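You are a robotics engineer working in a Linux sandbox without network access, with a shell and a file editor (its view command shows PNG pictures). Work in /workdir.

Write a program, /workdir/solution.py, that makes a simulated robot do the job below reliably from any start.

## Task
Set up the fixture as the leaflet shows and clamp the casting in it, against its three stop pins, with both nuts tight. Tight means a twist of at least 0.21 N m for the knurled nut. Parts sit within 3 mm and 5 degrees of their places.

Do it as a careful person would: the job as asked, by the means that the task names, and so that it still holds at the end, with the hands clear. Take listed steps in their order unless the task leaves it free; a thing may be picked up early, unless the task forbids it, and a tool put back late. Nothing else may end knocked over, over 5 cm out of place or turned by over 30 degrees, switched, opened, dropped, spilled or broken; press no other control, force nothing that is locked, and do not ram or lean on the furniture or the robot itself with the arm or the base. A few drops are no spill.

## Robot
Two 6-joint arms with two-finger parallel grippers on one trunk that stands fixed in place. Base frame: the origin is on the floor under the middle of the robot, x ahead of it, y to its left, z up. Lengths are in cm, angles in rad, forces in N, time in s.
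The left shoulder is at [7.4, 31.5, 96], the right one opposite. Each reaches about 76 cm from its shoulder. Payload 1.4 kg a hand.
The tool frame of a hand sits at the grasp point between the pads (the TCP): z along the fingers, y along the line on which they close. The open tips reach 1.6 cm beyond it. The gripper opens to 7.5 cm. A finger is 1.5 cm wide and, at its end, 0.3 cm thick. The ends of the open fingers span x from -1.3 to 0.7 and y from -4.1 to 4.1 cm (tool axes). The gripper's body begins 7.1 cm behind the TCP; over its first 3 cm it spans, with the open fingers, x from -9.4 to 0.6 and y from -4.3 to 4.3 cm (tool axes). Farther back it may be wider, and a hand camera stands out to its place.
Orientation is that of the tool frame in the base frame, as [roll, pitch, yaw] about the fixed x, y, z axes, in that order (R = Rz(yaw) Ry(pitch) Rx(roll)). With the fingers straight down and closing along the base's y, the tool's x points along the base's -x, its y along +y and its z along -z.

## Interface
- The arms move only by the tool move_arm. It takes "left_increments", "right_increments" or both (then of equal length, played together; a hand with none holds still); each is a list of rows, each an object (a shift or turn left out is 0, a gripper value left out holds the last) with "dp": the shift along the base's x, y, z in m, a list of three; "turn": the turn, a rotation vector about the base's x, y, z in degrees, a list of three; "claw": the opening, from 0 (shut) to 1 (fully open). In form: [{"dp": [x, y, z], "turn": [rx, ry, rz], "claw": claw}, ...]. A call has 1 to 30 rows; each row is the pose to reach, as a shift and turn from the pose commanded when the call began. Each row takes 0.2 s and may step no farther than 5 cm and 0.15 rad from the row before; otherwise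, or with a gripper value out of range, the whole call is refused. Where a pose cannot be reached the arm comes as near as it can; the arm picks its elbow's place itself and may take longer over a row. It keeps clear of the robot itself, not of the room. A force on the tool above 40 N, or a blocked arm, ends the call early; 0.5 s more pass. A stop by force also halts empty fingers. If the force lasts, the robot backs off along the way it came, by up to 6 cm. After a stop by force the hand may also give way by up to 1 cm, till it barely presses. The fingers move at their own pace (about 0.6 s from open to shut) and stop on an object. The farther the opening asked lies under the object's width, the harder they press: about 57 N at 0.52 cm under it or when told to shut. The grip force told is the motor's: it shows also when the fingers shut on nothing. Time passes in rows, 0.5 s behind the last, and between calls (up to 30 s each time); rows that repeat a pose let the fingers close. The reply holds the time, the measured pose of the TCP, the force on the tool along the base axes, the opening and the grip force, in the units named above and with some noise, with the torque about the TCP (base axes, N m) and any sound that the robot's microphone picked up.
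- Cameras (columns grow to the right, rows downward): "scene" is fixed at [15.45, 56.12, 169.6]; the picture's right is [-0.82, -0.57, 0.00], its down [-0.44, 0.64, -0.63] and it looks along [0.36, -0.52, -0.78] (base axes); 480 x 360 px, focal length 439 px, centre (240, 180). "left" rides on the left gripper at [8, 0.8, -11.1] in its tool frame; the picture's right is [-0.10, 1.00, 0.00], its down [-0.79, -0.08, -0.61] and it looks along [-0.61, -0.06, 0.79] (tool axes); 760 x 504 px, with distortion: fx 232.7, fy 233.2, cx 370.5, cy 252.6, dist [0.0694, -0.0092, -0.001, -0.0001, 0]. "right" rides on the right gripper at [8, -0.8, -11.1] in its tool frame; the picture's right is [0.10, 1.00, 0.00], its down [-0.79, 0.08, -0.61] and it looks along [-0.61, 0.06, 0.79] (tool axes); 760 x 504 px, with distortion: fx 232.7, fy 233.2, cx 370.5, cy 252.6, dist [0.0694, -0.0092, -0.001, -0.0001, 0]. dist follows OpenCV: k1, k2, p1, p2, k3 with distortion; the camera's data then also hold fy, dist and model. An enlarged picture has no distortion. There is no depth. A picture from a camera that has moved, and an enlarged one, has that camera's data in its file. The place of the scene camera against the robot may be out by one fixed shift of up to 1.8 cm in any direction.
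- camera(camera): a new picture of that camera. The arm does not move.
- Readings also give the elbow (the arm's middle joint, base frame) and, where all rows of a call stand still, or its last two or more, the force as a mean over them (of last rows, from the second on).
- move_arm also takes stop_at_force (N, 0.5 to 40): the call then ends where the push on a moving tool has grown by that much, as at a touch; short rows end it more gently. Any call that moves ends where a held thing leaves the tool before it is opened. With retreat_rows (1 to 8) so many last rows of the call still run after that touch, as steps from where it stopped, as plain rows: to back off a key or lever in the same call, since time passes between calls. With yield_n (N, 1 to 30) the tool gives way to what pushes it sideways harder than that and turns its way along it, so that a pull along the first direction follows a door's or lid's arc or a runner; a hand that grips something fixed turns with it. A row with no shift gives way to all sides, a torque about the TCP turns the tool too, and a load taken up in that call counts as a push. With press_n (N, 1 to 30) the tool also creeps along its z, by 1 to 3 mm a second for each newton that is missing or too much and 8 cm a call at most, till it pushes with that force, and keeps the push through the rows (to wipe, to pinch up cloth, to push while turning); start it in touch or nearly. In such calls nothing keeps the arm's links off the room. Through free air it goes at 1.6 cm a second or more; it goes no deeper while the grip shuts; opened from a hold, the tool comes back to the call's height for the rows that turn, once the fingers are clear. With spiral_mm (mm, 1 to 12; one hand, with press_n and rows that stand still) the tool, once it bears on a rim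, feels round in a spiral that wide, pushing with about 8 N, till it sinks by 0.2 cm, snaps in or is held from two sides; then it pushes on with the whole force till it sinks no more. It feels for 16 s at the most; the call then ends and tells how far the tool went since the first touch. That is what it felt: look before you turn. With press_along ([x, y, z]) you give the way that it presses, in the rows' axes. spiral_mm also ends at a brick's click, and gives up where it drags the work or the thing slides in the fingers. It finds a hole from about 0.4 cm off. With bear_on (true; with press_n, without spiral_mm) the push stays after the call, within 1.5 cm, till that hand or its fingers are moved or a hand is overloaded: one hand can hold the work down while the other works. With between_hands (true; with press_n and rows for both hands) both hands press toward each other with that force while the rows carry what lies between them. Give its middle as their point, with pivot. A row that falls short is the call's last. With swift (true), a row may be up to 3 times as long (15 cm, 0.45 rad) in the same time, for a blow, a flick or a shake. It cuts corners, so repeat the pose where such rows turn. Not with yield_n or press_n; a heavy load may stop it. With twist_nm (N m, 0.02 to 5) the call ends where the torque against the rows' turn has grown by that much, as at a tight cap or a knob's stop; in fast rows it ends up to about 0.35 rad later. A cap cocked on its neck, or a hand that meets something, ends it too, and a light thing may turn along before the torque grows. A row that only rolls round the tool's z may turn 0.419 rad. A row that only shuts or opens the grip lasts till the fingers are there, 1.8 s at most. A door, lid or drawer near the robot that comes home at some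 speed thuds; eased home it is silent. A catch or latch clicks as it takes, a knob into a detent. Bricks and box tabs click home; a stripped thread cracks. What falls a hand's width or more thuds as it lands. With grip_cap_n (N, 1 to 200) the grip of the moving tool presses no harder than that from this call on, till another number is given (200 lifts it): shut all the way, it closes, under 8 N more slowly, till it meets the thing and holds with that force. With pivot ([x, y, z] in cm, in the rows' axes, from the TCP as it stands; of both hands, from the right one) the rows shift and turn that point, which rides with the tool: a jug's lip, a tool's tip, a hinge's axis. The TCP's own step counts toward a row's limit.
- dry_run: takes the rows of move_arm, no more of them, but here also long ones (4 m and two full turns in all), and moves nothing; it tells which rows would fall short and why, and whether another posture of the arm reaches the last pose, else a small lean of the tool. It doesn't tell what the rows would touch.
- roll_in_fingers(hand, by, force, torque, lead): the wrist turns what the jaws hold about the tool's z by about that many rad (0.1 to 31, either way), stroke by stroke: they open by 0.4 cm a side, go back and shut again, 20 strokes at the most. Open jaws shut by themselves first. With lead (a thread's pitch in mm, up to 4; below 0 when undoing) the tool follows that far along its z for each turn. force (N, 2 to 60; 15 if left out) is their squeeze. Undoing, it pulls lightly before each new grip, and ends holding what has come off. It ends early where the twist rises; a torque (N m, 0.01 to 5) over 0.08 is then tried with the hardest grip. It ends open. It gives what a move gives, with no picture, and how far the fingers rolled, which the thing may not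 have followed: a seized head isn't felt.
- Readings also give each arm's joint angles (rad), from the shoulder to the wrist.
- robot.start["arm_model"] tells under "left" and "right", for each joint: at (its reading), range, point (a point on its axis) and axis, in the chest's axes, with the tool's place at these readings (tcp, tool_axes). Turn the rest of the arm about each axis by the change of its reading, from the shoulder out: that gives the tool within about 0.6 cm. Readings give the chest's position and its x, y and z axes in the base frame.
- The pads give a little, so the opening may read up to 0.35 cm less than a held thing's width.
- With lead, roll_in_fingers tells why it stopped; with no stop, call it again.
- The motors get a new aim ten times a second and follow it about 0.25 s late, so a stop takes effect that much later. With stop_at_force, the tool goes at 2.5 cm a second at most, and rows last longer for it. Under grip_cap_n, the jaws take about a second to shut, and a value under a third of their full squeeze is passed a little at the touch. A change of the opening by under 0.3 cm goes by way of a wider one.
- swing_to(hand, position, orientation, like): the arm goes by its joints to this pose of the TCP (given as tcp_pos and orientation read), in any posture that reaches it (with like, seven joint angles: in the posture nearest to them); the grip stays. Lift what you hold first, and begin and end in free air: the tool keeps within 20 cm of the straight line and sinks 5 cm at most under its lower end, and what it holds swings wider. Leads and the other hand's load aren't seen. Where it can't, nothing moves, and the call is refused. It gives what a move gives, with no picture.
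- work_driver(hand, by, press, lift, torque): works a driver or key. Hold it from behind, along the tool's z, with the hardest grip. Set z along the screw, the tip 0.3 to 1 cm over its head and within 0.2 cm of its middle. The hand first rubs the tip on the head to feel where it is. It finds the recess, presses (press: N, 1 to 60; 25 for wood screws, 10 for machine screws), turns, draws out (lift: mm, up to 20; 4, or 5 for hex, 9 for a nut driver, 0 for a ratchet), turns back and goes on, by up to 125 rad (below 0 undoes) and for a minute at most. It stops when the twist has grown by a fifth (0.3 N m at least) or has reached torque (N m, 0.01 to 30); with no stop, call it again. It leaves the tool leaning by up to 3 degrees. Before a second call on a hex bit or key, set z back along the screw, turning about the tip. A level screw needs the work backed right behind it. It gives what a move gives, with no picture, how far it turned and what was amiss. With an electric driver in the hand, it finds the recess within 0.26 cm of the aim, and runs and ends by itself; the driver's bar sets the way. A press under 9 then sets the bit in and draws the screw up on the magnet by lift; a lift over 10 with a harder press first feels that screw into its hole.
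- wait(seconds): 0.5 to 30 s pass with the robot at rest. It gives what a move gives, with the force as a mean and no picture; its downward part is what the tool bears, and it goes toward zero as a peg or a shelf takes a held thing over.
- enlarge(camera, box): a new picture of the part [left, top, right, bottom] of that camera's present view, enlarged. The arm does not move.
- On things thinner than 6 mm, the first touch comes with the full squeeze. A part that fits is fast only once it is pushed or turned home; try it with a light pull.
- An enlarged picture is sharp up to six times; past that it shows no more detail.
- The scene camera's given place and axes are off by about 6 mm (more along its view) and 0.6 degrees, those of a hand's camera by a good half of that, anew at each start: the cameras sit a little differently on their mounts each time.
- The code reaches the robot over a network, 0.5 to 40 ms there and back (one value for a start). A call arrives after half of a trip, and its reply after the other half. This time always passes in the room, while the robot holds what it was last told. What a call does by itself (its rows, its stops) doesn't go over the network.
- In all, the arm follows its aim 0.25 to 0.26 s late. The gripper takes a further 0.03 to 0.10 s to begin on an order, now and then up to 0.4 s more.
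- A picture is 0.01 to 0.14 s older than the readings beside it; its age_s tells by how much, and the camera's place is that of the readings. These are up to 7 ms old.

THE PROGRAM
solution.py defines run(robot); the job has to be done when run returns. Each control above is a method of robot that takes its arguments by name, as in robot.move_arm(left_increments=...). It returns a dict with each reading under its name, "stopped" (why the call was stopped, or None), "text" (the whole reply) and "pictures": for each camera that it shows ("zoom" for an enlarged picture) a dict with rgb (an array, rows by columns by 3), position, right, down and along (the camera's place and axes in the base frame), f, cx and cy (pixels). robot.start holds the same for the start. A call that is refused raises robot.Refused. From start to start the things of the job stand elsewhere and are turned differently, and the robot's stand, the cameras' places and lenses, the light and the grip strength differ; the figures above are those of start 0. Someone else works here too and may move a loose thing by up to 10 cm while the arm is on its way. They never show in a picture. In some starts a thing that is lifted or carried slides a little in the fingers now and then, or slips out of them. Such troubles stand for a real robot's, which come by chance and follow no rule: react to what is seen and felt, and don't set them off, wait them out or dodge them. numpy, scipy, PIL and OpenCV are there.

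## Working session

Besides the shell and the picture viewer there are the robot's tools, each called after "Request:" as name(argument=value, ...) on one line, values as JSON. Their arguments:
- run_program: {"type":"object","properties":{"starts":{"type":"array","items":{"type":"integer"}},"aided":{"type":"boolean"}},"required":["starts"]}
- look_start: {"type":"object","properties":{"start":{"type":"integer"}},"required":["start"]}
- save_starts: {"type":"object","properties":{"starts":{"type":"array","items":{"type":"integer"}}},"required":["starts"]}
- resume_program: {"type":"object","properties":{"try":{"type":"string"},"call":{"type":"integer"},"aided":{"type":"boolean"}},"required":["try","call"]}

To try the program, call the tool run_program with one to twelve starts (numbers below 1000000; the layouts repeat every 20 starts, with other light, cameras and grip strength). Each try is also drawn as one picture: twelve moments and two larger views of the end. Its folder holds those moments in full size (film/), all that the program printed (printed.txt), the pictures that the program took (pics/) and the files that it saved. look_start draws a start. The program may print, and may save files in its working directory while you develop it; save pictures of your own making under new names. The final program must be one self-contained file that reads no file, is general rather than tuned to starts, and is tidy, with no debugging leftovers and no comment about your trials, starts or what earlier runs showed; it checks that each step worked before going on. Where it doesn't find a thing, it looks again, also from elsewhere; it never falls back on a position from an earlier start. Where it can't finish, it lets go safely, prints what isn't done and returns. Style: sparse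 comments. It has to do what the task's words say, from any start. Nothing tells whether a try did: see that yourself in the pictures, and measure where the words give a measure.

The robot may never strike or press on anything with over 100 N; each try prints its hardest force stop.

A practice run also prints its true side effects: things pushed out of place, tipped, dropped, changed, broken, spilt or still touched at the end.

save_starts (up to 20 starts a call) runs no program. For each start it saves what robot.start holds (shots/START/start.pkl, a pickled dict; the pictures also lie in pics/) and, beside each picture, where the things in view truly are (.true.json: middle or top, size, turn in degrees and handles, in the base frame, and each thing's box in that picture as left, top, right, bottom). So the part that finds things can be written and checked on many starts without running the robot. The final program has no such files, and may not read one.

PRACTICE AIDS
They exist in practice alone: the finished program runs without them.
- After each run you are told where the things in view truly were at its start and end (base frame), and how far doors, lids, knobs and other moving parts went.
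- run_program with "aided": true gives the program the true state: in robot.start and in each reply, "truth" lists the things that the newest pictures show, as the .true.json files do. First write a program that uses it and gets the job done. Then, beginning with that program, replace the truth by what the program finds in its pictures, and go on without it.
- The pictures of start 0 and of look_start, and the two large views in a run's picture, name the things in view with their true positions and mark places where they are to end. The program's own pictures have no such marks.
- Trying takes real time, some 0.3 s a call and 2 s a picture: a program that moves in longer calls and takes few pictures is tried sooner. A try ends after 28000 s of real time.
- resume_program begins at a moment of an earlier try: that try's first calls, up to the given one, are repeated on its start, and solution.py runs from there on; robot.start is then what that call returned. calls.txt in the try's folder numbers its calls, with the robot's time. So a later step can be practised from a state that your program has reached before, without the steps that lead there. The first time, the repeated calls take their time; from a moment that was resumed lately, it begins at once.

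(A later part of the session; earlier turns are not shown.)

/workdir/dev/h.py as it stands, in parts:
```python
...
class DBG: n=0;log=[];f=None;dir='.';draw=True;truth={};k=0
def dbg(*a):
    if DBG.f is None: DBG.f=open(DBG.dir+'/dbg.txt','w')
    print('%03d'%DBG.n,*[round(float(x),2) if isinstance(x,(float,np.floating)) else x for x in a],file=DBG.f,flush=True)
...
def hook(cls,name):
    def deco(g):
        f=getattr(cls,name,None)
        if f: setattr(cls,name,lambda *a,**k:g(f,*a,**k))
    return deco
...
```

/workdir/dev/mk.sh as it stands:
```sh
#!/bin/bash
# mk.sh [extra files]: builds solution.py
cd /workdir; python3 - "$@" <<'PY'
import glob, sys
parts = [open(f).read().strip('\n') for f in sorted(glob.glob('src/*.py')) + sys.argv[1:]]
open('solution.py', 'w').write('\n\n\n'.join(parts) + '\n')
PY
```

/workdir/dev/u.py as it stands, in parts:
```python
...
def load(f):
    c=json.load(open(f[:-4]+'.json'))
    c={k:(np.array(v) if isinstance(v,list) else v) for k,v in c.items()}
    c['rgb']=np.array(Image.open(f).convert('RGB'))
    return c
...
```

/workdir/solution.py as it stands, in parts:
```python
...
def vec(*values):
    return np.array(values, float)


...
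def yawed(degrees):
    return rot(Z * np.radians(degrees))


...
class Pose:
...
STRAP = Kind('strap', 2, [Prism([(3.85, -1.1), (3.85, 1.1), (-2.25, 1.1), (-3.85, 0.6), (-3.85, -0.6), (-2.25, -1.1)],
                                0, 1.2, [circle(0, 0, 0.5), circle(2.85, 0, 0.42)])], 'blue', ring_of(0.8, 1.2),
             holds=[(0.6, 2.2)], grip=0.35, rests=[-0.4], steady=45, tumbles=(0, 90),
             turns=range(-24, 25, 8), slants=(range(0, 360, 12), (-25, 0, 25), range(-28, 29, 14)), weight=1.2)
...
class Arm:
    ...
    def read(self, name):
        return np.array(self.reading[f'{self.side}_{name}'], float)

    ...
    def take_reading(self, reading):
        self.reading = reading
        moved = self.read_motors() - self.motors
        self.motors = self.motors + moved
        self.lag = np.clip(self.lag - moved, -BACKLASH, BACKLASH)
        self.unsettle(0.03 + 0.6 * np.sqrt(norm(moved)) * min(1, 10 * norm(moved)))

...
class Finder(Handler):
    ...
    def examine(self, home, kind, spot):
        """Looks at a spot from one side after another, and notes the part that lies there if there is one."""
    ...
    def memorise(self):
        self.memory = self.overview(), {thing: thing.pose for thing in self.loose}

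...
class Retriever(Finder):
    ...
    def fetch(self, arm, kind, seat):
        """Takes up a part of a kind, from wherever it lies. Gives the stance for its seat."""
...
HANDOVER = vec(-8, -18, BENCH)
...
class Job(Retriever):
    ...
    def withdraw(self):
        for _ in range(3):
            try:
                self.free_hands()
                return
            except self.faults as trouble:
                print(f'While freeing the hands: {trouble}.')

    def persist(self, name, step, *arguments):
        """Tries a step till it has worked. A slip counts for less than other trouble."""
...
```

```bash
cd /workdir; cat src/g_hands.py; cat dev/x16.py; cat dev/x15.py; ls runs | tail -12; sed -n 40,52p runs/040_start0/calls.txt | cut -c1-200
```

```text
# ---------------------------------------------------------------- picking and placing

CARRY = 13.0
FINE = np.r_[0.055, 0.055, 0.12, np.radians([1.3, 1.3, 1.3])]
ROUGH = np.r_[0.1, 0.1, 0.07, np.radians([1.2, 1.2, 1.5])]
SEARCH = [(0, 0), (0, 0), (0, 0), (0.17, 0), (-0.17, 0), (0, 0.17), (0, -0.17), (0, 0), (0.3, 0), (-0.3, 0)]


class Stance:
    """How the hand stands at a thing: the fingers' heading and tilt, and how wide they open."""

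    def __init__(self, heading, tilt, opening, merit):
        self.heading, self.tilt, self.opening, self.merit = heading, tilt, opening, merit


class Handler(Cell):
    def obstacles(self, point, *but):
        """Points on what stands round a point, and on the rims of the plate and the tray if it lies below them."""
        rims = [trace(block.solids[0].outline, 0, 0.5)[0] for block in self.blocks if point[2] < -0.3]
        wires = [body.wires() for body in self.bodies(*but) if norm(body.pose.p - point) < 24]
        return np.vstack(rims + wires + [point - 50 * Z])

    def stance(self, arm, thing, pose, headings, obstacles, tilt):
        """The stance at a thing's pose that leaves the most reach, room and sight."""
        kind, options = thing.kind, []
        point = pose(Z * kind.grip)
        angles = arm.easy_posture(point)
        for heading in headings:
            tool = gripping(kind, pose, heading, tilt)
            low, miss = arm.solve(tool, angles)
            if miss < 0.05:
                high, miss = arm.solve(tool.moved(4 * Z), low)
                low[2] = min(low[2], high[2])
            merit = -5 * miss - 0.003 * abs(wrap(heading - arm.facing(point))) - 2 * max(0, 0.85 - low[2])
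            if miss > 0.2:
                options.append(Stance(heading, tilt, kind.width + 1.2, merit - 1))
                continue
            eye = (tool.moved(1.5 * Z) * arm.mount).p
            near = pose(np.c_[circle(0, 0, 0.6, 6), np.zeros(6)])
            merit -= 0.5 * max([body.hides(near, eye, 0).mean() for body in self.bodies(thing)
                                if body.distance(pose.p) > 0.6], default=0)
            room = {spare: min(arm.hand(tool, min(kind.width + spare, OPENING)).distance(obstacles).min(), 0.8)
                    for spare in (0, 1.2, 2.0)}
            spare = 2.0 if room[2.0] > 0.6 else 1.2
            options.append(Stance(heading, tilt, min(kind.width + spare, OPENING), merit + min(room[0], room[spare])))
        return max(options, key=lambda stance: stance.merit)

    def plan(self, arm, thing, seat, flip=0):
        """The stances at a thing and at its seat. They share their tilt."""
        ends, plans = [], []
        for pose in (thing.pose, seat):
            headings = arm.facing(pose.p) + np.arange(-45, 46, 15) if thing.kind.round else [wrap(pose.yaw + flip)]
            ends.append((pose, headings, self.obstacles(pose.p, thing)))
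        for tilt in range(8, 45, 3):
            plans.append([self.stance(arm, thing, *end, tilt) for end in ends])
            if min(stance.merit for stance in plans[-1]) > 0.68:
                break
        return max(plans, key=lambda plan: min(stance.merit for stance in plan) - 0.003 * plan[0].tilt)

    def hidden(self, arm, thing, tool):
        """How much of a thing would be screened from the camera, with the tool at a pose."""
        return share_hidden(thing.pose(thing.kind.head), (tool * arm.mount).p, self.bodies(thing) + self.walls)

    def take(self, arm, thing, tool, opening, hold, up=Z, press=0.0):
        """Takes up a loose thing with the tool at a pose, which follows the thing as it is seen better."""
        kind, first = thing.kind, thing.pose
        top = ((first(kind.skin) - tool(PINCH)) @ up).max()

        def grasp(lift):
            turned = tool.turned_about(first(hold.point), Z * first.to(thing.pose)[5])
            return turned.moved(thing.pose(hold.point) - first(hold.point) + lift * up)

        self.park(arm.other)
        lifts = [top + lift for lift, most in ((2.5, 0.4), (5, 0.4), (7.5, 0.4), (10, 0.6))
                 if self.hidden(arm, thing, grasp(top + lift)) < most]
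        arm.travel(grasp(min(lifts, default=top + 2.5)), CARRY, opening)
        if not lifts:
            self.locate_from_afar(arm)
        elif not self.find_again(arm, thing, 1.8):
            return False
        over = grasp(top + 0.7)
        arm.drive(arm.line(over) + arm.line(grasp(0.6), 0.8, arm.solve(over)[0]))
        if self.hidden(arm, thing, arm.pose) < 0.4 and not self.find_again(arm, thing, 0.4):
            return False
        arm.settle(grasp(0), PINCH, ROUGH)
        if press:
            arm.go(grasp(0), push=(PINCH, -press * Z))
        in_hand = arm.pose.inverse() * thing.pose
        if abs(arm.grip(0) - hold.width + 0.15) > 0.5:
            arm.grip(opening)
            return False
        in_hand = in_hand.turned_about(in_hand(hold.point), kind.straightening(in_hand.R, hold.lengthwise))
        in_hand = in_hand.moved(-Y * in_hand(hold.point)[1])
        self.loose.remove(thing)
        arm.held, arm.in_hand, arm.clasp, arm.load = thing, in_hand, arm.width, kind.weight
        arm.go(arm.pose.moved(2.5 * Z), 0.7, touching=True)
        return True

    def pick(self, arm, thing, stance):
        tool = gripping(thing.kind, thing.pose, stance.heading, stance.tilt)
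        return self.take(arm, thing, tool, stance.opening, thing.kind.holds[0], upward(thing.pose))

    def carrying(self, arm, seat, stance):
        """The tool's pose that has the held thing at a seat."""
        if not arm.held.kind.round:
            return seat * arm.in_hand.inverse()
        axes = attitude(stance.heading, stance.tilt)
        axes = rot(turn_onto(axes @ arm.in_hand.R[:, 2], Z)) @ axes
        return Pose(seat.p - axes @ arm.in_hand.p, axes)

    def watch(self, arm, margin=3.5, search=False):
        """Measures the plate and the held thing in one picture."""
        thing = arm.held
        thing.pose = arm.pose * arm.in_hand
        view = arm.look(thing.middle - 0.5 * Z, thing.kind.frame + margin)
        seen = self.locate(arm, view)
        return self.fit_held(arm, view, search) and seen

    def bring(self, arm, seat, stance, lift):
        """Carries the held thing to a height over a seat, and checks how it sits in the fingers."""
        for higher in (0, 2, 4):
            arm.travel(self.carrying(arm, seat.moved((lift + higher) * Z), stance), CARRY)
            if self.watch(arm, 9, search=True):
                return
        raise Trouble(f'the {arm.held.kind.name} is not seen in the fingers')

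    def line_up(self, arm, pose, stance):
        """Brings the held thing to a pose, by eye."""
        for _ in range(4):
            seen = self.watch(arm)
            goal, tip = self.carrying(arm, pose, stance), arm.in_hand(Z * arm.held.kind.low)
            near = norm(arm.miss(goal, tip)[:3]) < 0.3
            arm.settle(goal, tip, FINE)
            if seen and near:
                return

    def lift_of(self, arm, seat):
        return (arm.pose * arm.in_hand).p[2] - seat.p[2]

    def sink(self, arm, seat, stance, entry):
        """Presses the held thing toward its seat for as long as it goes. Gives the height that is left."""
        lift = self.lift_of(arm, seat)
        for _ in range(4):
            if lift < 0.2:
                break
            push = arm.in_hand(Z * arm.held.kind.low), -(1.5 + arm.load) * Z
            goal = seat.moved((0.1 if lift < entry - 0.5 else lift - 0.15) * Z)
            arm.go(self.carrying(arm, goal, stance), 0.6, push=push)
            if self.lift_of(arm, seat) > max(lift - 0.4, 0.2):
                arm.wiggle(push, 0.7)
            before, lift = lift, self.lift_of(arm, seat)
            if lift > before - 0.15:
                break
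        return lift

    def enter(self, arm, seat, stance, entry):
        """Gets the held thing into its hole or onto its stud, which it meets at the entry's height over the seat."""
        self.bring(arm, seat, stance, entry + 2.2)
        bias = np.zeros(3)
        for offset in SEARCH:
            aim = seat.moved(bias + yawed(stance.heading) @ vec(*offset, 0))
            arm.go(self.carrying(arm, aim.moved((entry + 0.45) * Z), stance), 0.6, touching=True)
            self.line_up(arm, aim.moved((entry + 0.3) * Z), stance)
            arm.go(self.carrying(arm, aim.moved((entry - 0.2) * Z), stance), 0.3, touching=True)
            self.sink(arm, aim, stance, entry)
            arm.relax()
            seen, lift = self.watch(arm), self.lift_of(arm, seat)
            if lift < min(entry - 0.45, 0.8):
                return
            if seen and lift > entry - 0.45:
                # It stands on the rim, so its height is known, and with that its distance from the camera.
                ray = unit((arm.pose * arm.in_hand)(Z * arm.held.kind.low) - (arm.pose * arm.mount).p)
                bias = ray / min(ray[2], -0.5) * np.clip(lift - entry + 0.05, -0.15, 0.15)
        raise Trouble(f'the {arm.held.kind.name} does not go into its place')

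    def let_go(self, arm, opening):
        """Opens the fingers and draws them up. A leaning hand draws its lower finger out from under the thing."""
        thing, arm.load = arm.held, 0.0
        arm.relax()
        thing.pose, arm.held = arm.pose * arm.in_hand, None
        arm.grip(opening)
        up = Z - 1.2 * arm.pose.R[2, 1] * arm.pose.R[:, 1]
        arm.go(arm.pose.moved(max(thing.heights.max() - arm.pose(PINCH)[2] + 1, 2.5) * up / up[2]), 0.8)
        return thing

    def inspect(self, arm, thing, lifts):
        """Measures a placed thing, which may stand higher than thought. Gives its pose if it is seen."""
        seat = thing.pose
        view = arm.look(thing.middle, thing.kind.frame + 5)
        self.locate(arm, view)
        fits = [self.fit_thing(arm, view, Thing(thing.kind, seat.moved(lift * Z)), 0.1, 0.25, 0.02, thing)
                for lift in lifts]
        best = max(fits, key=lambda fit: fit.support - 0.1 * abs(fit.pose.p[2] - seat.p[2]))
        return best.pose if best.support > 0.5 else None

    def release(self, arm, seat, stance, tolerance):
        """Lets go of the held thing and makes sure, from other sides if need be, that it is in its seat."""
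        thing, seen = self.let_go(arm, stance.opening), None
        thing.pose = seat
        self.placed.append(thing)
        for turn in (0, -20, 20):
            if turn:
                point = vec(*seat.p[:2], 9)
                arm.travel(pinching(point, arm.facing(point) + turn, stance.tilt), 9)
            seen = self.inspect(arm, thing, (0, 0.5, 1.0)) or seen
            if seen and (np.abs(seat.to(seen)) < tolerance).all():
                if thing.kind is CASTING:
                    thing.pose = Pose((*seen.p[:2], seat.p[2]), yawed(seen.yaw))
                if thing.kind in (PIN, POST, CASTING):
                    self.landmarks.append(thing)
                return
        self.placed.remove(thing)
        if seen:
            self.loose.insert(0, Thing(thing.kind, seen))
        raise Trouble(f'the {thing.kind.name} does not sit in its place')
# lays a strap on its side on the plate, and has it laid flat again
LIMIT=620
class Enough(BaseException): pass
@hook(Retriever,'best_move')
def _(f,c,*a):
    if time.time()-DBG.t0>LIMIT+100: raise Enough
    return f(c,*a)
def _run(robot):
    c=Job(robot);steps=c.steps();arm=c.right;n=0
    for s in steps[:2]: c.persist(*s)
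    c.memorise()
    try:
        while time.time()-DBG.t0<LIMIT:
            try:
                c.fetch(arm,STRAP,Pose(HANDOVER,yawed(-50)));n+=1;best=[]
                p=vec(-8.3,-4.5,1.1)
                for h,l in itertools.product(range(-70,131,10),(78,-78)):
                    tool=Pose(p,attitude(h,0)@rot(X*np.radians(l)))
                    tool=tool.turned_about(p,turn_onto((tool.R@arm.in_hand.R)[:,0],(tool.R@arm.in_hand.R)[:,0]*vec(1,1,0)))*Pose(-arm.in_hand(.6*Z))
                    if tool.R[0,2]>.5: best.append((arm.solve(tool,arm.easy_posture(p))[1]-.2*tool.R[0,2],h,l,tool))
                m,h,l,tool=min(best,key=lambda e:e[0])
                tool=tool.moved(-Z*(Thing(STRAP,tool*arm.in_hand).heights.min()-.35))
                arm.travel(tool.moved(3*Z),CARRY);c.locate_from_afar(arm);arm.go(tool,.5)
                dbg('DROP side',m,h,l,(arm.pose*arm.in_hand).p,(arm.pose*arm.in_hand).lean)
                arm.held=None;arm.load=0.;arm.grip(arm.width+.7)
                arm.go(arm.pose*Pose(-3*Z),.3);arm.go(arm.pose.moved(8*Z))
                c.examine(arm,STRAP,p)
            except c.faults as t:
                print(t);c.withdraw()
    except Enough: pass
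    c.withdraw()
# straps: laid on their side once each, and dropped once each by the left hand
LIMIT=1700
class Enough(BaseException): pass
DBG.side=[];DBG.drop=[]
@hook(Retriever,'put_down')
def _(f,c,arm,spot,axes):
    n=sum(t.kind is STRAP for t in c.placed)
    if sys._getframe(2).f_code.co_name=='set_strap' and n not in DBG.side:
        DBG.side.append(n);best=[]
        odd=c.robot.start['left_tcp_pos'][0]>25
        p=vec(-6+4*n,-24-3*odd,BENCH+3.2)
        for h,t,l in itertools.product(range(-60,101,20),(4,),(72,-72)):
            tool=Pose(p,attitude(h,t)@rot(X*np.radians(l)))*Pose(-arm.in_hand(.6*Z))
            th=Thing(STRAP,tool*arm.in_hand)
            low=min(tool(np.vstack([s.points for s in arm.hand().solids]))[:,2])
            if low>BENCH+.5 and tool.R[1,2]>.5: best.append((arm.solve(tool,arm.easy_posture(p))[1]+abs(th.pose.R[2,0])*2+.001*abs(h-(0 if n else 60)),h,t,l,tool))
        m,h,t,l,tool=min(best,key=lambda e:e[0])
        tool=tool.moved(-Z*min(Thing(STRAP,tool*arm.in_hand).heights.min()-BENCH-.3,min(tool(np.vstack([s.points for s in arm.hand().solids]))[:,2])-BENCH-.9))
        arm.travel(tool,CARRY);dbg('DROP side',m,h,t,l,(arm.pose*arm.in_hand).p,(arm.pose*arm.in_hand).lean)
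        arm.held=None;arm.load=0.;arm.grip(arm.width+.6)
        arm.go(arm.pose*Pose(-4*Z));arm.grip(0)
        raise Lost('laid on its side')
    return f(c,arm,spot,axes)
@hook(Handler,'bring')
def _(f,c,arm,seat,stance,lift):
    n=sum(t.kind is STRAP for t in c.placed)
    if arm.held.kind is STRAP and n not in DBG.drop:
        DBG.drop.append(n)
        arm.drive(arm.route(c.carrying(arm,seat.moved(lift*Z),stance),CARRY)[:3+4*n])
        dbg('DROP',arm.held.kind.name,(arm.pose*arm.in_hand).p)
        arm.grip(arm.width+.5);arm.grip(0)
    return f(c,arm,seat,stance,lift)
@hook(Job,'persist')
def _(f,c,name,*a):
    if 'washer' in name: return False
    try: return f(c,name,*a)
    except Enough: return False
@hook(Finder,'examine')
def _(f,c,*a):
    if time.time()-DBG.t0>LIMIT: raise Enough
    return f(c,*a)
035_start105
035_start109
035_start113
036_start101
036_start102
036_start103
036_start104
038_start103
039_start7
039_start8
040_start0
040_start2
40 76.0 s swing_to
41 77.3 s move_arm
42 79.3 s move_arm
43 80.5 s move_arm
44 81.3 s swing_to
45 87.4 s move_arm
46 87.5 s enlarge
47 88.0 s enlarge
48 107.6 s move_arm
49 107.6 s enlarge
50 110.6 s move_arm
51 110.6 s enlarge
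52 111.8 s move_arm
```

```bash
cd /workdir; grep -E "STEP|WITHDRAW|HUNT|EXAMINE|MOVE|STOPPED|TEXT|INSPECT|DROP|PLAN" runs/040_start0/dbg.txt | cut -c1-220; cat > dev/x17.py <<'EOF'
# resume test: a strap lies on its side on the plate
START='/workdir/shots/0/start.pkl'
LIMIT=520
class Enough(BaseException): pass
@hook(Retriever,'best_move')
def _(f,c,*a):
    if time.time()-DBG.t0>LIMIT: raise Enough
    return f(c,*a)
def _run(robot):
    now=dict(robot.r.start);robot.start=DBG.start=pickle.load(open(START,'rb'))
    c=Job(robot)
    for a in (c.left,c.right): a.take_reading(now);a.aim=a.motors.copy()
    steps=c.steps()
    try:
        for s in steps[:2]: c.persist(*s)
        c.memorise()
        c.examine(c.right,STRAP,vec(-9.6,-6.1,0))
        for _ in range(4):
            try:
                c.fetch(c.right,STRAP,Pose(HANDOVER,yawed(-50)));dbg('DROP done');break
            except c.faults as t:
                print(t);c.withdraw()
    except Enough: pass
    c.withdraw()
EOF
dev/mk.sh dev/h.py dev/x17.py; python3 -c "import ast;ast.parse(open('solution.py').read())"; grep -n "def survey" -A32 src/f_sight.py
```

```text
000 STEP finding the parts on the right 0.0 0.11
011 STEP finding the parts on the left 18.3 25.34
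025 PLAN strap [  4.17 -38.21  -0.42] [ -8.00 -18.00  -2.00] h-6 t44 o4.2 m0.79 h-50 t44 o3.4 m-0.21 1.06
037 DROP side -0.2 80 78 [-7.91 -4.94  1.87] 81.23
039 TEXT right hand out of reach, approached as far as the arm can: row 10 (row 10: the arm would meet the robot's body; short by 0.5 cm and 0.0 rad)
041 TEXT right hand out of reach, approached as far as the arm can: row 4 (row 4: the arm would meet the robot's body; short by 0.5 cm and 0.0 rad)
047 EXAMINE strap [-8.30 -4.50  1.10] True strap [-9.56 -6.08  0.84] lean90 yaw168
047 MOVE right strap [-9.56 -6.08  0.84] lean90 yaw168 1.65 grasp 0.49 h-12 t-5 l0 o3.2 at0.6 len1 -> [ -8.00 -38.00  -2.00] h-112 t17 l39 => lean 51 dir -22 yaw 57
068 EXAMINE strap [ -7.91 -38.64   0.33] True strap [ -8.25 -38.41  -1.19] lean90 yaw55
068 MOVE right strap [ -8.25 -38.41  -1.19] lean90 yaw55 2.25 grasp 0.49 h55 t25 l0 o3.2 at0.6 len1 -> [ -8.00 -38.00  -2.00] h37 t17 l-39 => lean 51 dir -53 yaw 30
089 EXAMINE strap [ -8.32 -38.11  -0.30] True strap [ -8.95 -37.57  -2.19] lean1 yaw31
089 PLAN strap [ -8.95 -37.57  -2.19] [ -8.00 -18.00  -2.00] h31 t44 o4.2 m0.67 h-50 t44 o3.4 m-0.21 0.78
105 DROP side -0.2 80 78 [-7.95 -4.88  1.68] 81.35
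107 TEXT right hand out of reach, approached as far as the arm can: row 7 (row 7: the arm would meet the robot's body; short by 0.4 cm and 0.0 rad)
109 TEXT right hand out of reach, approached as far as the arm can: row 4 (row 4: the arm would meet the robot's body; short by 0.3 cm and 0.0 rad)
117 EXAMINE strap [-8.30 -4.50  1.10] False 
117 HUNT strap
125 EXAMINE strap [-2.00 -6.25  0.60] True strap [-2.44 -8.35 -0.16] lean1 yaw61
125 MOVE right strap [-2.44 -8.35 -0.16] lean1 yaw61 1.85 grasp 0.49 h61 t25 l0 o4.2 at0.6 len0 -> [ -8.00 -38.00  -2.00] h0 t25 l0 => lean 0 dir 180 yaw -0
144 EXAMINE strap [ -8.15 -37.93  -1.48] True strap [ -8.23 -37.71  -2.19] lean1 yaw0
144 PLAN strap [ -8.23 -37.71  -2.19] [ -8.00 -18.00  -2.00] h0 t44 o4.2 m0.77 h-50 t44 o3.4 m-0.21 0.98
156 DROP side -0.2 80 78 [-7.94 -5.03  1.82] 81.48
158 TEXT right hand out of reach, approached as far as the arm can: row 10 (row 10: the arm would meet the robot's body; short by 0.4 cm and 0.0 rad)
160 TEXT right hand out of reach, approached as far as the arm can: row 4 (row 4: the arm would meet the robot's body; short by 0.3 cm and 0.0 rad)
161 TEXT right hand out of reach, approached as far as the arm can: row 1 (row 1: the arm would meet the robot's body; short by 1.5 cm and 0.0 rad)
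174 EXAMINE strap [-8.30 -4.50  1.10] False 
174 HUNT strap
183 EXAMINE strap [-8.25 -9.75  0.60] True strap [ -7.89 -10.67  -0.18] lean1 yaw130
183 MOVE right strap [ -7.89 -10.67  -0.18] lean1 yaw130 3.77 grasp -0.03 h130 t25 l0 o3.2 at0.6 len0 -> [ -8.00 -38.00  -2.00] h0 t25 l0 => lean 1 dir -0 yaw 0
203 EXAMINE strap [ -8.18 -37.97  -1.44] True strap [ -8.19 -37.93  -2.23] lean1 yaw0
203 PLAN strap [ -8.19 -37.93  -2.23] [ -8.00 -18.00  -2.00] h0 t44 o4.2 m0.76 h-50 t44 o3.4 m-0.21 0.71
219 DROP side -0.2 80 78 [-7.87 -4.93  1.85] 81.36
221 TEXT right hand out of reach, approached as far as the arm can: row 10 (row 10: the arm would meet the robot's body; short by 0.6 cm and 0.0 rad)
222 TEXT right hand out of reach, approached as far as the arm can: row 4 (row 4: the arm would meet the robot's body; short by 0.5 cm and 0.0 rad)
226 TEXT heard: thud, thud
230 EXAMINE strap [-8.30 -4.50  1.10] False 
230 WITHDRAW None 543.5 722.58
187:    def survey(self, arm):
188-        """Notes the things on an arm's side of the plate that stand as they are supplied."""
189-        self.take_viewpoint(arm, VIEWPOINTS[0])
190-        self.locate_from_afar(arm)
191-        middle, found = vec(-2, 30 * arm.sign, 0), []
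192-        view = arm.look(middle - vec(2.5, 0, 1), 22.5)
193-        step = float(np.clip(2 / view.scale(middle), 0.08, 0.2))
194-        for kind in SUPPLY[arm.side]:
195-            for rest in kind.rests:
196-                poses = [Pose(middle + rest * Z, yawed(turn)) for turn in kind.turns]
197-                found += self.candidates(arm, view, kind, poses, 17, step, 0.1, others=[box_under(rest - 0.1)])
198-        things = distinct(found, view, 0.95)
199-        things = [thing for kind in SUPPLY[arm.side] for thing in [t for t in things if t.kind is kind][:kind.count]]
200-        self.loose += sorted(things, key=lambda thing: (round(thing.pose.p[0] / 4), abs(thing.pose.p[1])))
201-        pegs = np.array([thing.pose.p for thing in things if thing.kind.name in HOLES])
202-        if len(pegs):
203-            self.holes = np.vstack([RINGS, pegs])
204-            (x0, y0, _), (x1, y1, _) = pegs.min(0) - TRAY_RIM, pegs.max(0) + TRAY_RIM
205-            self.blocks.append(Body([Prism(rectangle(x0, x1, y0, y1), BENCH, 0)], Pose()))
206-
207-    def find_again(self, arm, thing, within):
208-        """Measures a loose thing from close by. Tells whether it is still there."""
209-        kind = thing.kind
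210-        view = arm.look(thing.middle, kind.frame + within + 1.8)
211-        poses = [thing.pose]
212-        if within > 0.5:
213-            poses = likely_poses(view, kind.solids, poses, within, 0.08, thing.cover)[:3]
214-        fits = [self.fit_thing(arm, view, Thing(kind, pose), 0.5, 0.4, 0.025, thing) for pose in poses]
215-        best = max(fits, key=lambda fit: fit.support, default=None)
216-        if best is None or best.support < 0.42:
217-            return False
218-        thing.pose = best.pose
219-        return True
```

Request:
resume_program(try="040_start0", call=47)

```text
start 0: the program ran to its end; ended at 300 s after 88 calls; force stops 0; side effects: none; picture: runs/041_start0/film.png
truly, at the start (base frame, cm): rest pad middle [53.3, 31.7, 76.0], turned -90.0 degrees; rest pad middle [53.3, 22.7, 76.0], turned -90.0 degrees; rest pad middle [58.7, 27.2, 76.0], turned -90.0 degrees; stop pin middle [58.7, 31.7, 77.3], turned -90.0 degrees; stop pin middle [58.8, 18.3, 77.3], turned -90.0 degrees; stop pin middle [53.3, 18.3, 77.3], turned -90.0 degrees; heel post middle [53.3, 27.2, 77.1], turned -90.0 degrees; heel post middle [58.7, 22.8, 77.1], turned -90.0 degrees; master casting middle [46.4, -25.6, 76.3], turned -85.0 degrees; strap clamp middle [56.1, -38.3, 76.2], turned -96.0 degrees; thick washer middle [53.4, 39.5, 76.1], turned -90.0 degrees; strap clamp middle [55.5, -43.6, 76.2], turned -93.0 degrees; thick washer middle [58.6, 39.5, 76.1], turned -90.0 degrees; knurled nut middle [44.8, 31.2, 74.9], turned -106.0 degrees; knurled nut middle [40.6, 16.6, 74.9], turned -86.0 degrees
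truly, at the end (base frame, cm): rest pad middle [53.3, 31.7, 76.0], turned -90.0 degrees; rest pad middle [53.3, 22.7, 76.0], turned -90.0 degrees; rest pad middle [58.7, 27.2, 76.0], turned -90.0 degrees; stop pin middle [58.7, 31.7, 77.3], turned -90.0 degrees; stop pin middle [58.8, 18.3, 77.3], turned -90.0 degrees; stop pin middle [53.3, 18.3, 77.3], turned -90.0 degrees; heel post middle [53.3, 27.2, 77.1], turned -90.0 degrees; heel post middle [58.7, 22.8, 77.1], turned -90.0 degrees; master casting middle [46.4, -25.6, 76.3], turned -85.0 degrees; strap clamp middle [43.7, -37.7, 74.6], turned 78.0 degrees; thick washer middle [53.4, 39.5, 76.1], turned -90.0 degrees; strap clamp middle [55.5, -43.6, 76.2], turned -93.0 degrees; thick washer middle [58.6, 39.5, 76.1], turned -90.0 degrees; knurled nut middle [44.8, 31.2, 74.9], turned -106.0 degrees; knurled nut middle [40.6, 16.6, 74.9], turned -86.0 degrees
```

```bash
cd /workdir; grep -E "STEP|WITHDRAW|HUNT|EXAMINE|MOVE|STOPPED|TEXT|INSPECT|DROP|PLAN" runs/041_start0/dbg.txt | cut -c1-220; cat runs/041_start0/printed.txt
```

```text
000 STEP finding the parts on the right 88.0 75.03
010 STEP finding the parts on the left 102.0 97.73
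030 EXAMINE strap [-9.60 -6.10  0.00] False 
030 HUNT strap
040 EXAMINE strap [-5.25  5.25  0.60] False 
049 EXAMINE strap [-2.90 -6.02  0.42] True strap [-2.70 -6.08 -0.19] lean0 yaw128
049 MOVE right strap [-2.70 -6.08 -0.19] lean0 yaw128 1.91 grasp 0.45 h128 t25 l0 o4.2 at0.6 len0 -> [ -8.00 -38.00  -2.00] h0 t25 l0 => lean 0 dir -0 yaw -0
069 EXAMINE strap [ -8.20 -38.02  -1.37] True strap [ -8.08 -37.92  -2.25] lean1 yaw0
069 PLAN strap [ -8.08 -37.92  -2.25] [ -8.00 -18.00  -2.00] h0 t44 o4.2 m0.76 h-50 t44 o3.4 m-0.21 0.5
076 DROP done
076 WITHDRAW None 281.3 354.88
```

```bash
cd /workdir; grep -E "STEP|WITHDRAW|HUNT|EXAMINE|MOVE|STOPPED|TEXT|INSPECT|DROP|PLAN" runs/040_start2/dbg.txt | cut -c1-200; sed -n 265,296p src/h_strays.py; grep -n "STRAP" -B1 -A6 src/d_parts.py | sed -n 1,60p
```

```text
000 STEP finding the parts on the right 0.0 0.09
011 STEP finding the parts on the left 17.8 25.99
025 PLAN strap [  4.35 -37.87  -0.42] [ -8.00 -18.00  -2.00] h-2 t17 o4.2 m0.78 h-50 t17 o4.2 m0.60 1.08
035 STOPPED stopped in row 9 (right hand): the held thing left the tool; the commanded pose is now the measured one
035 WITHDRAW the strap has slipped in the fingers 65.5 84.07
040 HUNT strap
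048 EXAMINE strap [  8.50 -34.50  -1.40] True strap [  5.72 -33.23  -1.71] lean26 yaw0
048 MOVE right strap [  5.72 -33.23  -1.71] lean26 yaw0 1.93 grasp -0.53 h0 t25 l0 o4.2 at0.6 len0 -> [ -8.00 -34.00  -2.00] h0 t25 l0 => lean 1 dir -180 yaw 0
061 EXAMINE strap [  5.92 -33.21  -1.09] True strap [  6.17 -32.14  -1.83] lean2 yaw7
061 PLAN strap [  6.17 -32.14  -1.83] [ -8.00 -18.00  -2.00] h7 t20 o3.4 m-0.25 h-50 t20 o4.2 m0.60 0.49
073 DROP side -0.2 90 78 [-7.86 -4.76  1.07] 78.47
079 EXAMINE strap [-8.30 -4.50  1.10] True strap [-6.95 -6.81 -0.18] lean1 yaw70
079 MOVE right strap [-6.95 -6.81 -0.18] lean1 yaw70 4.83 grasp 0.43 h70 t25 l0 o4.2 at0.6 len0 -> [ -8.00 -34.00  -2.00] h0 t25 l0 => lean 1 dir -180 yaw 0
100 EXAMINE strap [ -8.12 -34.02  -1.51] True strap [ -8.23 -34.01  -2.20] lean1 yaw0
100 PLAN strap [ -8.23 -34.01  -2.20] [ -8.00 -18.00  -2.00] h0 t8 o4.2 m0.78 h-50 t8 o4.2 m0.60 0.78
111 DROP side -0.2 90 78 [-7.64 -4.64  1.46] 77.9
117 EXAMINE strap [-8.30 -4.50  1.10] True strap [-5.99 -4.85 -0.21] lean1 yaw71
117 MOVE right strap [-5.99 -4.85 -0.21] lean1 yaw71 6.53 grasp 0.38 h71 t25 l0 o4.2 at0.6 len0 -> [ -8.00 -34.00  -2.00] h0 t25 l0 => lean 1 dir -180 yaw -0
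139 EXAMINE strap [ -8.31 -33.95  -1.51] True strap [ -8.36 -33.84  -2.22] lean0 yaw0
139 PLAN strap [ -8.36 -33.84  -2.22] [ -8.00 -18.00  -2.00] h0 t8 o4.2 m0.78 h-50 t8 o4.2 m0.60 0.9
150 DROP side -0.2 90 78 [-7.67 -4.65  1.43] 78.23
156 EXAMINE strap [-8.30 -4.50  1.10] True strap [-9.36 -5.64 -0.22] lean1 yaw69
156 MOVE right strap [-9.36 -5.64 -0.22] lean1 yaw69 4.69 grasp 0.31 h69 t25 l0 o3.2 at0.6 len0 -> [ -8.00 -34.00  -2.00] h0 t25 l0 => lean 1 dir -180 yaw 0
176 EXAMINE strap [ -8.08 -33.97  -1.51] True strap [ -8.23 -33.88  -2.21] lean0 yaw0
176 PLAN strap [ -8.23 -33.88  -2.21] [ -8.00 -18.00  -2.00] h0 t8 o4.2 m0.78 h-50 t8 o4.2 m0.60 0.93
188 DROP side -0.2 90 78 [-7.73 -4.73  1.45] 77.79
194 EXAMINE strap [-8.30 -4.50  1.10] True strap [-6.94 -4.80 -0.27] lean2 yaw86
194 MOVE right strap [-6.94 -4.80 -0.27] lean2 yaw86 4.16 grasp 0.28 h86 t25 l0 o4.2 at0.6 len0 -> [ -8.00 -34.00  -2.00] h0 t25 l0 => lean 1 dir -180 yaw 0
214 EXAMINE strap [ -8.19 -33.98  -1.50] True strap [ -8.35 -33.82  -2.20] lean0 yaw0
214 PLAN strap [ -8.35 -33.82  -2.20] [ -8.00 -18.00  -2.00] h0 t8 o4.2 m0.78 h-50 t8 o4.2 m0.60 0.51
225 DROP side -0.2 90 78 [-7.67 -4.61  1.48] 78.19
231 EXAMINE strap [-8.30 -4.50  1.10] True strap [-7.36 -1.00 -0.26] lean1 yaw-2
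231 WITHDRAW None 518.2 676.78
        return beds

    def free_spots(self, arm, kind):
        """Where an arm may put a part down, the roomiest spot first."""
        if kind not in SUPPLY[arm.side]:
            return [STAGE]

        def room(spot):
            around = self.bodies() + (self.blocks if spot[2] < 0 else [])
            return min(min(body.distance(spot + 0.5 * Z) for body in around) - kind.size / 2, 4)

        spots = sorted((vec(x, y * arm.sign, z) for x, y, z in SHELVES if z < 0 or kind.round), key=room, reverse=True)
        return spots[:1] + [spot for spot in spots[1:] if room(spot) > 1.0]

    def laying(self, kind, in_hand, spot, axes):
        """The tool's pose that rests a held part on a spot, with about these axes."""
        axis = axes @ in_hand.R[:, 2]
        for goal in (Z, axis * vec(1, 1, 0)):
            if angle_between(axis, goal) < 14:
                axes = rot(turn_onto(axis, goal)) @ axes
        return kind.lying(spot, axes @ in_hand.R) * in_hand.inverse()

    def promise(self, kind, axes, beds):
        """How much is gained when a part is put down with these axes."""
        lean = angle_between(axes[:, 2], Z)
        if lean < kind.steady + 9:
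            return 3 - lean / 90 - (0 if kind.round else abs(bearing(axes[:, 0])) / 90 + 2 * abs(axes[2, 0]))
        if abs(lean - 90) < 9 and beds:
            nearest = round(bearing(axes[:, 2]) / 15) * 15
            return 1 + np.clip(min(beds[(nearest + side) % 360] for side in (-15, 0, 15)) + beds[nearest % 360], 0, 1.2)
        return 0.0

153-           holds=[(1.2, 3.0)], grip=0.65, rests=[BENCH], steady=15, tumbles=(0, 45, 90, 180))
154:STRAP = Kind('strap', 2, [Prism([(3.85, -1.1), (3.85, 1.1), (-2.25, 1.1), (-3.85, 0.6), (-3.85, -0.6), (-2.25, -1.1)],
155-                                0, 1.2, [circle(0, 0, 0.5), circle(2.85, 0, 0.42)])], 'blue', ring_of(0.8, 1.2),
156-             holds=[(0.6, 2.2)], grip=0.35, rests=[-0.4], steady=45, tumbles=(0, 90),
157-             turns=range(-24, 25, 8), slants=(range(0, 360, 12), (-25, 0, 25), range(-28, 29, 14)), weight=1.2)
158-CASTING = Kind('casting', 1, [
159-    Prism(rounded([(-4.96, -8.48, 1.4), (4.96, -8.48, 1.35), (4.96, 8.4, 1.2), (1.81, 8.4, 0.88), (0.78, 6.56, 0),
160-                   (-4.96, 6.0, 0.5)]) - BOSS[:2], 0, 1.53, [slot(2.0), slot(-2.0)]),
--
163-    slants=(range(-16, 17, 8), range(-24, 37, 12), range(-24, 25, 12)), weight=6.7, balance=(0.15, 3.6, 1.1))
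164:SUPPLY = {'left': [PAD, PIN, POST, WASHER, NUT], 'right': [CASTING, STRAP]}
165-
166-
167-class Thing(Body):
168-    def __init__(self, kind, pose):
169-        super().__init__(kind.solids, pose)
170-        self.kind = kind
```

```bash
cd /workdir; ls runs/041_start0/pics | head -30; ls runs/041_start0/film; sed -n 1,12p runs/041_start0/calls.txt; sed -n 44,60p runs/041_start0/calls.txt;  head -20 runs/041_start0/dbg.txt | cut -c1-200
```

```text
059_zoom.json
059_zoom.png
064_zoom.json
064_zoom.png
065_right.json
065_right.png
067_zoom.json
067_zoom.png
070_zoom.json
070_zoom.png
071_zoom.json
071_zoom.png
076_zoom.json
076_zoom.png
077_left.json
077_left.png
080_zoom.json
080_zoom.png
082_zoom.json
082_zoom.png
083_zoom.json
083_zoom.png
086_zoom.json
086_zoom.png
087_zoom.json
087_zoom.png
088_zoom.json
088_zoom.png
089_zoom.json
089_zoom.png
00_0s.png
01_14s.png
02_47s.png
03_59s.png
04_80s.png
05_94s.png
06_118s.png
07_151s.png
08_182s.png
09_219s.png
10_275s.png
11_300s.png
1 0.8 s swing_to
2 5.4 s move_arm
3 6.1 s swing_to
4 9.9 s move_arm
5 10.0 s enlarge
6 10.4 s camera
7 14.4 s move_arm
8 14.4 s enlarge
9 18.3 s move_arm
10 18.3 s enlarge
11 18.6 s enlarge
12 25.7 s move_arm
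44 81.0 s swing_to
45 87.3 s move_arm
46 87.4 s enlarge
47 88.0 s enlarge
48 89.8 s move_arm
49 90.5 s swing_to
50 93.7 s move_arm
51 93.7 s enlarge
52 94.1 s camera
53 98.1 s move_arm
54 98.2 s enlarge
55 102.0 s move_arm
56 102.0 s enlarge
57 103.3 s enlarge
58 109.0 s move_arm
59 109.8 s swing_to
60 113.6 s move_arm
000 STEP finding the parts on the right 88.0 75.03
001   go [ 0.15  0.24  0.94  0.50 -1.05  0.07] F [-5.00 -2.60 -1.80]
003   travel r [ 0.14 -0.07 -0.04  0.15 -0.03  0.02] elb 1.54 fr [-0.07  0.11 -0.02 -0.01 -0.07 -0.07] [ 0.34  0.71  0.43  0.43  0.32  0.38]
004  cal r True 0.91 117 [-0.20  0.11  0.11  0.06 -0.16 -0.07]
006   travel r [ 0.04 -0.37 -0.09 -3.94  4.52 -0.53] elb 0.7 fr [-0.15 -0.11  0.11 -0.02  0.00 -0.16] [ 0.27  0.53  0.33  0.44  0.37  0.31]
007  reg r True 0.91/319 [ 1.24  0.65 -0.29 -2.26 -0.93 -3.60]
008   travel r [ 0.22  0.27  0.05  0.40 -0.20 -0.05] elb 1.55 fr [-0.09  0.03  0.04 -0.04 -0.11 -0.08] [ 0.23  0.44  0.28  0.43  0.45  0.25]
009  reg r True 0.18/154 0.16/135 0.82/712 [-1.79  0.85  0.01  1.58 -0.80 -0.48]
010  survey 9.37 casting [ -5.16 -30.47  -2.02] lean1 yaw5; strap [  3.58 -43.59  -0.43] lean0 yaw-3
010 STEP finding the parts on the left 102.0 97.73
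011   travel r [-0.10  0.09 -0.16  0.06  0.01 -0.10] elb 2.02 fr [-0.01 -0.06  0.10 -0.08 -0.08  0.00] [ 0.28  0.49  0.32  0.40  0.48  0.31]
013   travel l [-0.15  0.01  0.21  0.18 -0.05  0.25] elb 1.54 fr [ 0.03 -0.15 -0.00  0.05  0.09  0.08] [ 0.25  0.67  0.45  0.38  0.30  0.25]
014  cal l True 0.92 123 [ 0.11  0.48 -0.37 -0.27  0.05  0.08]
016   travel l [ 0.12 -0.08 -0.14 -0.14 -0.24  0.09] elb 0.77 fr [ 0.03 -0.15  0.04 -0.06  0.11  0.12] [ 0.26  0.67  0.42  0.29  0.33  0.27]
017  reg l True 0.88/447 [-0.59  2.30 -0.22 -0.54 -0.21  3.04]
018   travel l [-0.08  0.15 -0.13 -0.05  0.52 -0.27] elb 1.54 fr [-0.04 -0.04  0.03 -0.01  0.03  0.04] [ 0.31  0.58  0.41  0.25  0.38  0.33]
019  reg l True 0.83/698 [-1.25 -0.54  0.43 -1.14 -0.88  0.35]
020  survey 9.63 casting [ -5.16 -30.47  -2.02] lean1 yaw5; strap [  3.58 -43.59  -0.43] lean0 yaw-3; knurled nut [-11.44  16.60  -1.99] lean0 yaw0; knurled nut [-7.15 31.20 -1.98] lean0 yaw0; stop pi
021   travel l [-0.20 -0.10 -0.16 -0.04  0.31 -0.14] elb 2.03 fr [ 0.03 -0.10  0.08  0.01  0.02  0.10] [ 0.36  0.62  0.45  0.26  0.38  0.36]
022 SCENE 0.74 479 [ 0.89 -2.04 -0.04 -0.47  0.11  0.80]
```

View /workdir/runs/041_start0/film.png

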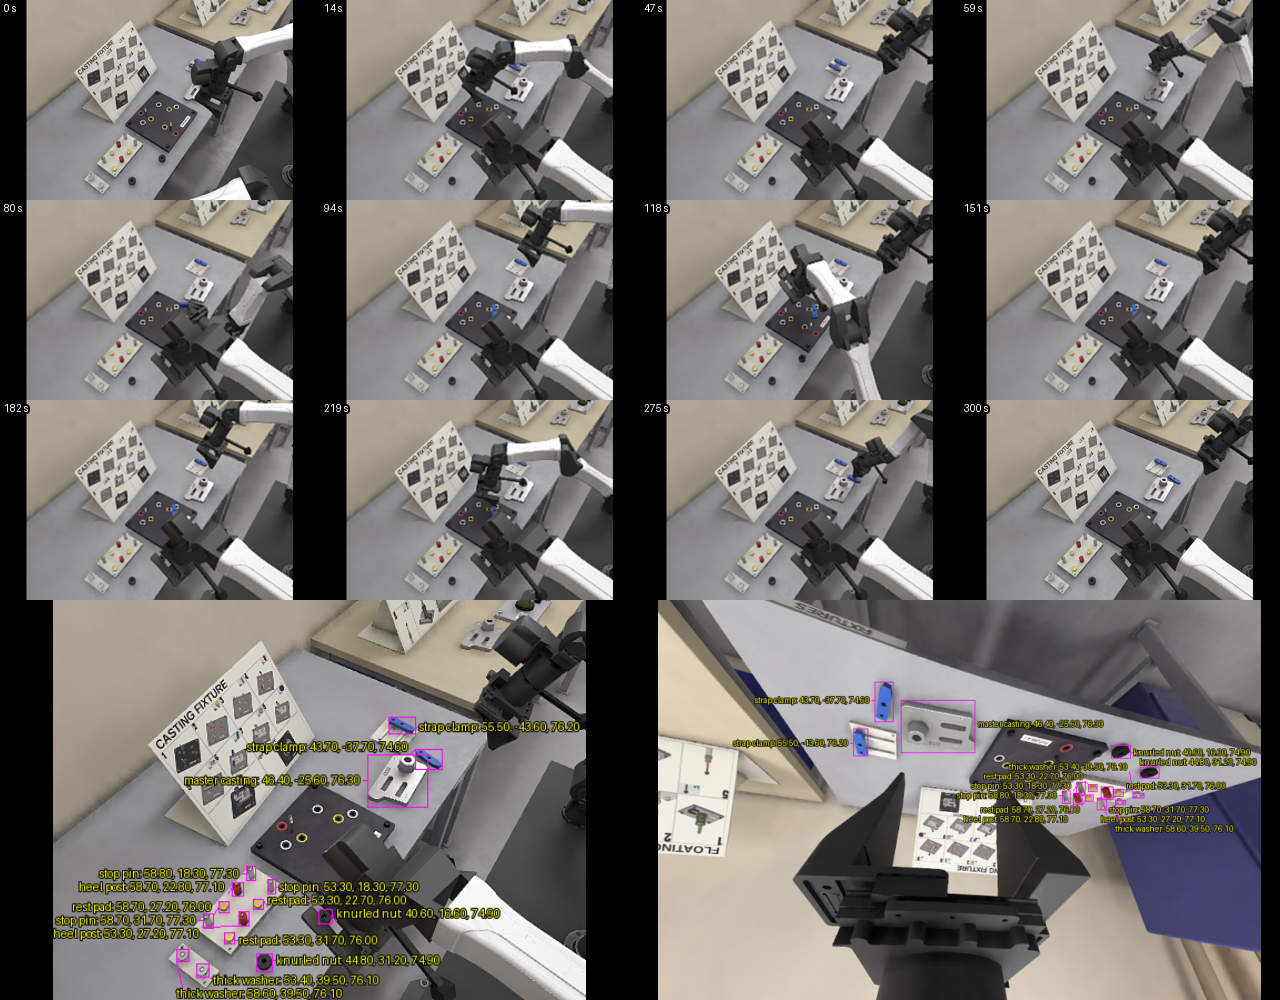

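```bash
cd /workdir; sed -n 1,75p src/d_parts.py; sed -n 167,232p src/d_parts.py; cat dev/fake.py | head -60
```

```text
# ---------------------------------------------------------------- the fixture and its parts

BENCH = -2.0
BENCH_TOP = Body([box((-18, -56, BENCH - 9), (26, 56, BENCH))], Pose())  # the part of it that is within reach
HOLES = {'rest pad': [(3.9, 3.5), (0.0, -6.0), (-3.9, 3.5)],
         'stop pin': [(5.785, -5.5), (5.785, 7.2), (-2.0, -9.28)],
         'heel post': [(9.8, 3.5), (-9.8, 3.5)]}
RINGS = np.array([(x, y, 0) for holes in HOLES.values() for x, y in holes])
PAINT = {'rest pad': (230, 190, 60), 'stop pin': (235, 235, 235), 'heel post': (200, 50, 50)}
RING = (0.935, 1.26)
LABEL = rectangle(-10.8, -9.2, -8.0, -1.0)
STUDS = [(6.9, 3.5), (-6.9, 3.5)]
STUD_TOP = 6.35
STUD_RIM = 6.2
THREAD_START = STUD_TOP - 0.8
SPIGOT = 1.4
TRAY_RIM = 2.25
PLATE = Body([Prism(rectangle(-11.93, 11.93, -12.44, 12.44), BENCH, 0, marks=[
    LABEL[::-1], *(circle(x, y, radius)[::way] for x, y, _ in RINGS for radius, way in zip(RING, (1, -1)))])], Pose())
STUD = [Lathe([(0, 0), (0.39, 0), (0.39, STUD_TOP - 0.15), (0.245, STUD_TOP), (0, STUD_TOP)])]
BOLT = [Lathe([(0, 0), (0.66, 0), (0.66, 0.86), (0, 0.86)])]
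BOLTS = list(itertools.product((-10.47, 10.47), (-10.97, 10.97)))


def rectified(view, middle, steps):
    return sample(view.rgb, view.project(middle + grid(steps, steps)))


def spot_rings(view, plate):
    """The painted rings found near where the plate's pose puts them, and their pixels."""
    radii = np.hypot(*np.meshgrid(*[np.arange(-9, 10) / 6] * 2))
    pattern = np.exp(-((radii - np.mean(RING)) / 0.25) ** 2).astype(np.float32)
    rings, pixels = [], []
    for ring in RINGS:
        flat = rectified(view, plate(ring), np.arange(-20, 21) / 6).max(2).astype(np.float32)
        _, score, _, peak = cv2.minMaxLoc(cv2.matchTemplate(flat, pattern, cv2.TM_CCOEFF_NORMED))
        if score > 0.55:
            rings.append(ring)
            pixels.append(view.project(plate(ring) + vec(peak[0] - 11, peak[1] - 11, 0) / 6))
    return np.array(rings), np.array(pixels)


def spot_plate(view, middle, half, yaws):
    """The plate's likeliest pose near a point, from the picture rectified to the plate's height."""
    def detail(image):
        image = image.astype(np.float32)
        return cv2.GaussianBlur(image, (0, 0), 1.3) - cv2.GaussianBlur(image, (0, 0), 4)

    steps = np.arange(-half - 18, half + 18, 1 / 3)
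    flat = detail(rectified(view, middle, steps))
    paint = [(PLATE.solids[0].outline, (50, 50, 50)), (LABEL, (220, 220, 220))]
    for name, holes in HOLES.items():
        paint += [(circle(x, y, r), c) for x, y in holes for r, c in ((RING[1], PAINT[name]), (RING[0], (50, 50, 50)))]
    best = []
    for yaw in yaws:
        drawing = np.full((432, 432, 3), 120, np.uint8)
        for polygon, colour in paint:
            cv2.fillPoly(drawing, [np.int32((polygon @ yawed(yaw)[:2, :2].T + 18) * 12 + 2)], colour)
        pattern = detail(cv2.resize(drawing, (108, 108), interpolation=cv2.INTER_AREA))
        _, score, _, (i, j) = cv2.minMaxLoc(cv2.matchTemplate(flat, pattern, cv2.TM_CCOEFF_NORMED))
        best.append((score, yaw, i, j))
    score, yaw, i, j = max(best)
    return score, Pose(middle + vec(steps[i] + 18, steps[j] + 18, 0), yawed(yaw))


class Hold:
    """A place on a part's axis to take it by, with the fingers shutting across the axis or along it."""

    def __init__(self, height, width, lengthwise=False):
        self.point, self.width, self.lengthwise = height * Z, width, lengthwise


class Kind:
    """A kind of part. Its origin lies in the face that it rests on, under the place it is held by.

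class Thing(Body):
    def __init__(self, kind, pose):
        super().__init__(kind.solids, pose)
        self.kind = kind

    @property
    def middle(self):
        return self.corners().mean(0)

    @property
    def heights(self):
        return self.pose(self.kind.skin)[:, 2]

    @property
    def cover(self):
        """What hides an upright part's spigot, if it has one."""
        return [box_under(self.pose.p[2] - 0.2)] if self.pose.lean < 10 else []

    def overlaps(self, other, view):
        """Whether two finds fill the same space or the same spot of a picture."""
        return (min(a.distance(b.pose(b.kind.spots)).min() for a, b in ((self, other), (other, self))) < 0.15
                or norm(view.project(self.middle) - view.project(other.middle)) < 0.6 * view.scale(self.middle))


# ---------------------------------------------------------------- the hand

OPENING = 7.5
PINCH = vec(0.2, 0, 1.6)
DOWN = np.diag([-1.0, 1.0, -1.0])
FINGER = [(1.6, -0.55, 0.5, 0.28), (-1.18, -3.1, 0.55, 0.75), (-3.8, -5.9, 0.55, 1.83), (-6.5, -9.4, 0.6, 3.0)]
FINGER_EDGES = [((0.452, 0, 1.603), (-0.8, -0.039, 1.327), 8), ((-0.8, -0.039, 1.327), (-3.44, 0.087, -1.67), 22),
                ((0.452, 0, 1.603), (0.52, 0.265, 1.618), 4), ((0.52, 0.265, 1.618), (0.538, 0.744, -1.176), 18),
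                ((0.538, 0.744, -1.176), (0.554, 1.827, -3.82), 22)]


@functools.lru_cache
def hand_solids(opening):
    fingers = [Hull(np.array([(x, side * (opening / 2 + y), z) for z, back, front, thick in FINGER[k:k + 2]
                              for x in (back, front) for y in (0, thick)]))
               for side in (1, -1) for k in range(3)]
    return fingers + [box((-9.4, -4.5, -18), (0.6, 4.5, -6.5))]


def finger_edges(opening):
    return joined((mirror * (np.linspace(a, b, count + 6)[3:-3] + Y * opening / 2),
                   np.tile(mirror * unit(np.subtract(b, a)), (count, 1)))
                  for mirror in (vec(1, 1, 1), vec(1, -1, 1)) for a, b, count in FINGER_EDGES)


def attitude(heading, tilt):
    """The tool's axes with the fingers pointing down and, by the tilt, toward the heading."""
    return yawed(heading) @ rot(-Y * np.radians(tilt)) @ DOWN


def pinching(point, heading, tilt):
    return Pose(point, attitude(heading, tilt)) * Pose(-PINCH)


def upward(pose):
    """The side from which a standing part is taken: from above, unless it clearly leans."""
    return pose.R[:, 2] if pose.lean > 8 else Z


def gripping(kind, pose, heading, tilt):
    point = pose(Z * kind.grip)
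    return pinching(point, heading, tilt).turned_about(point, turn_onto(Z, upward(pose)))
# smoke test: runs solution.py on a recorded start with a crude kinematic robot; pictures come from a recorded run in order
```

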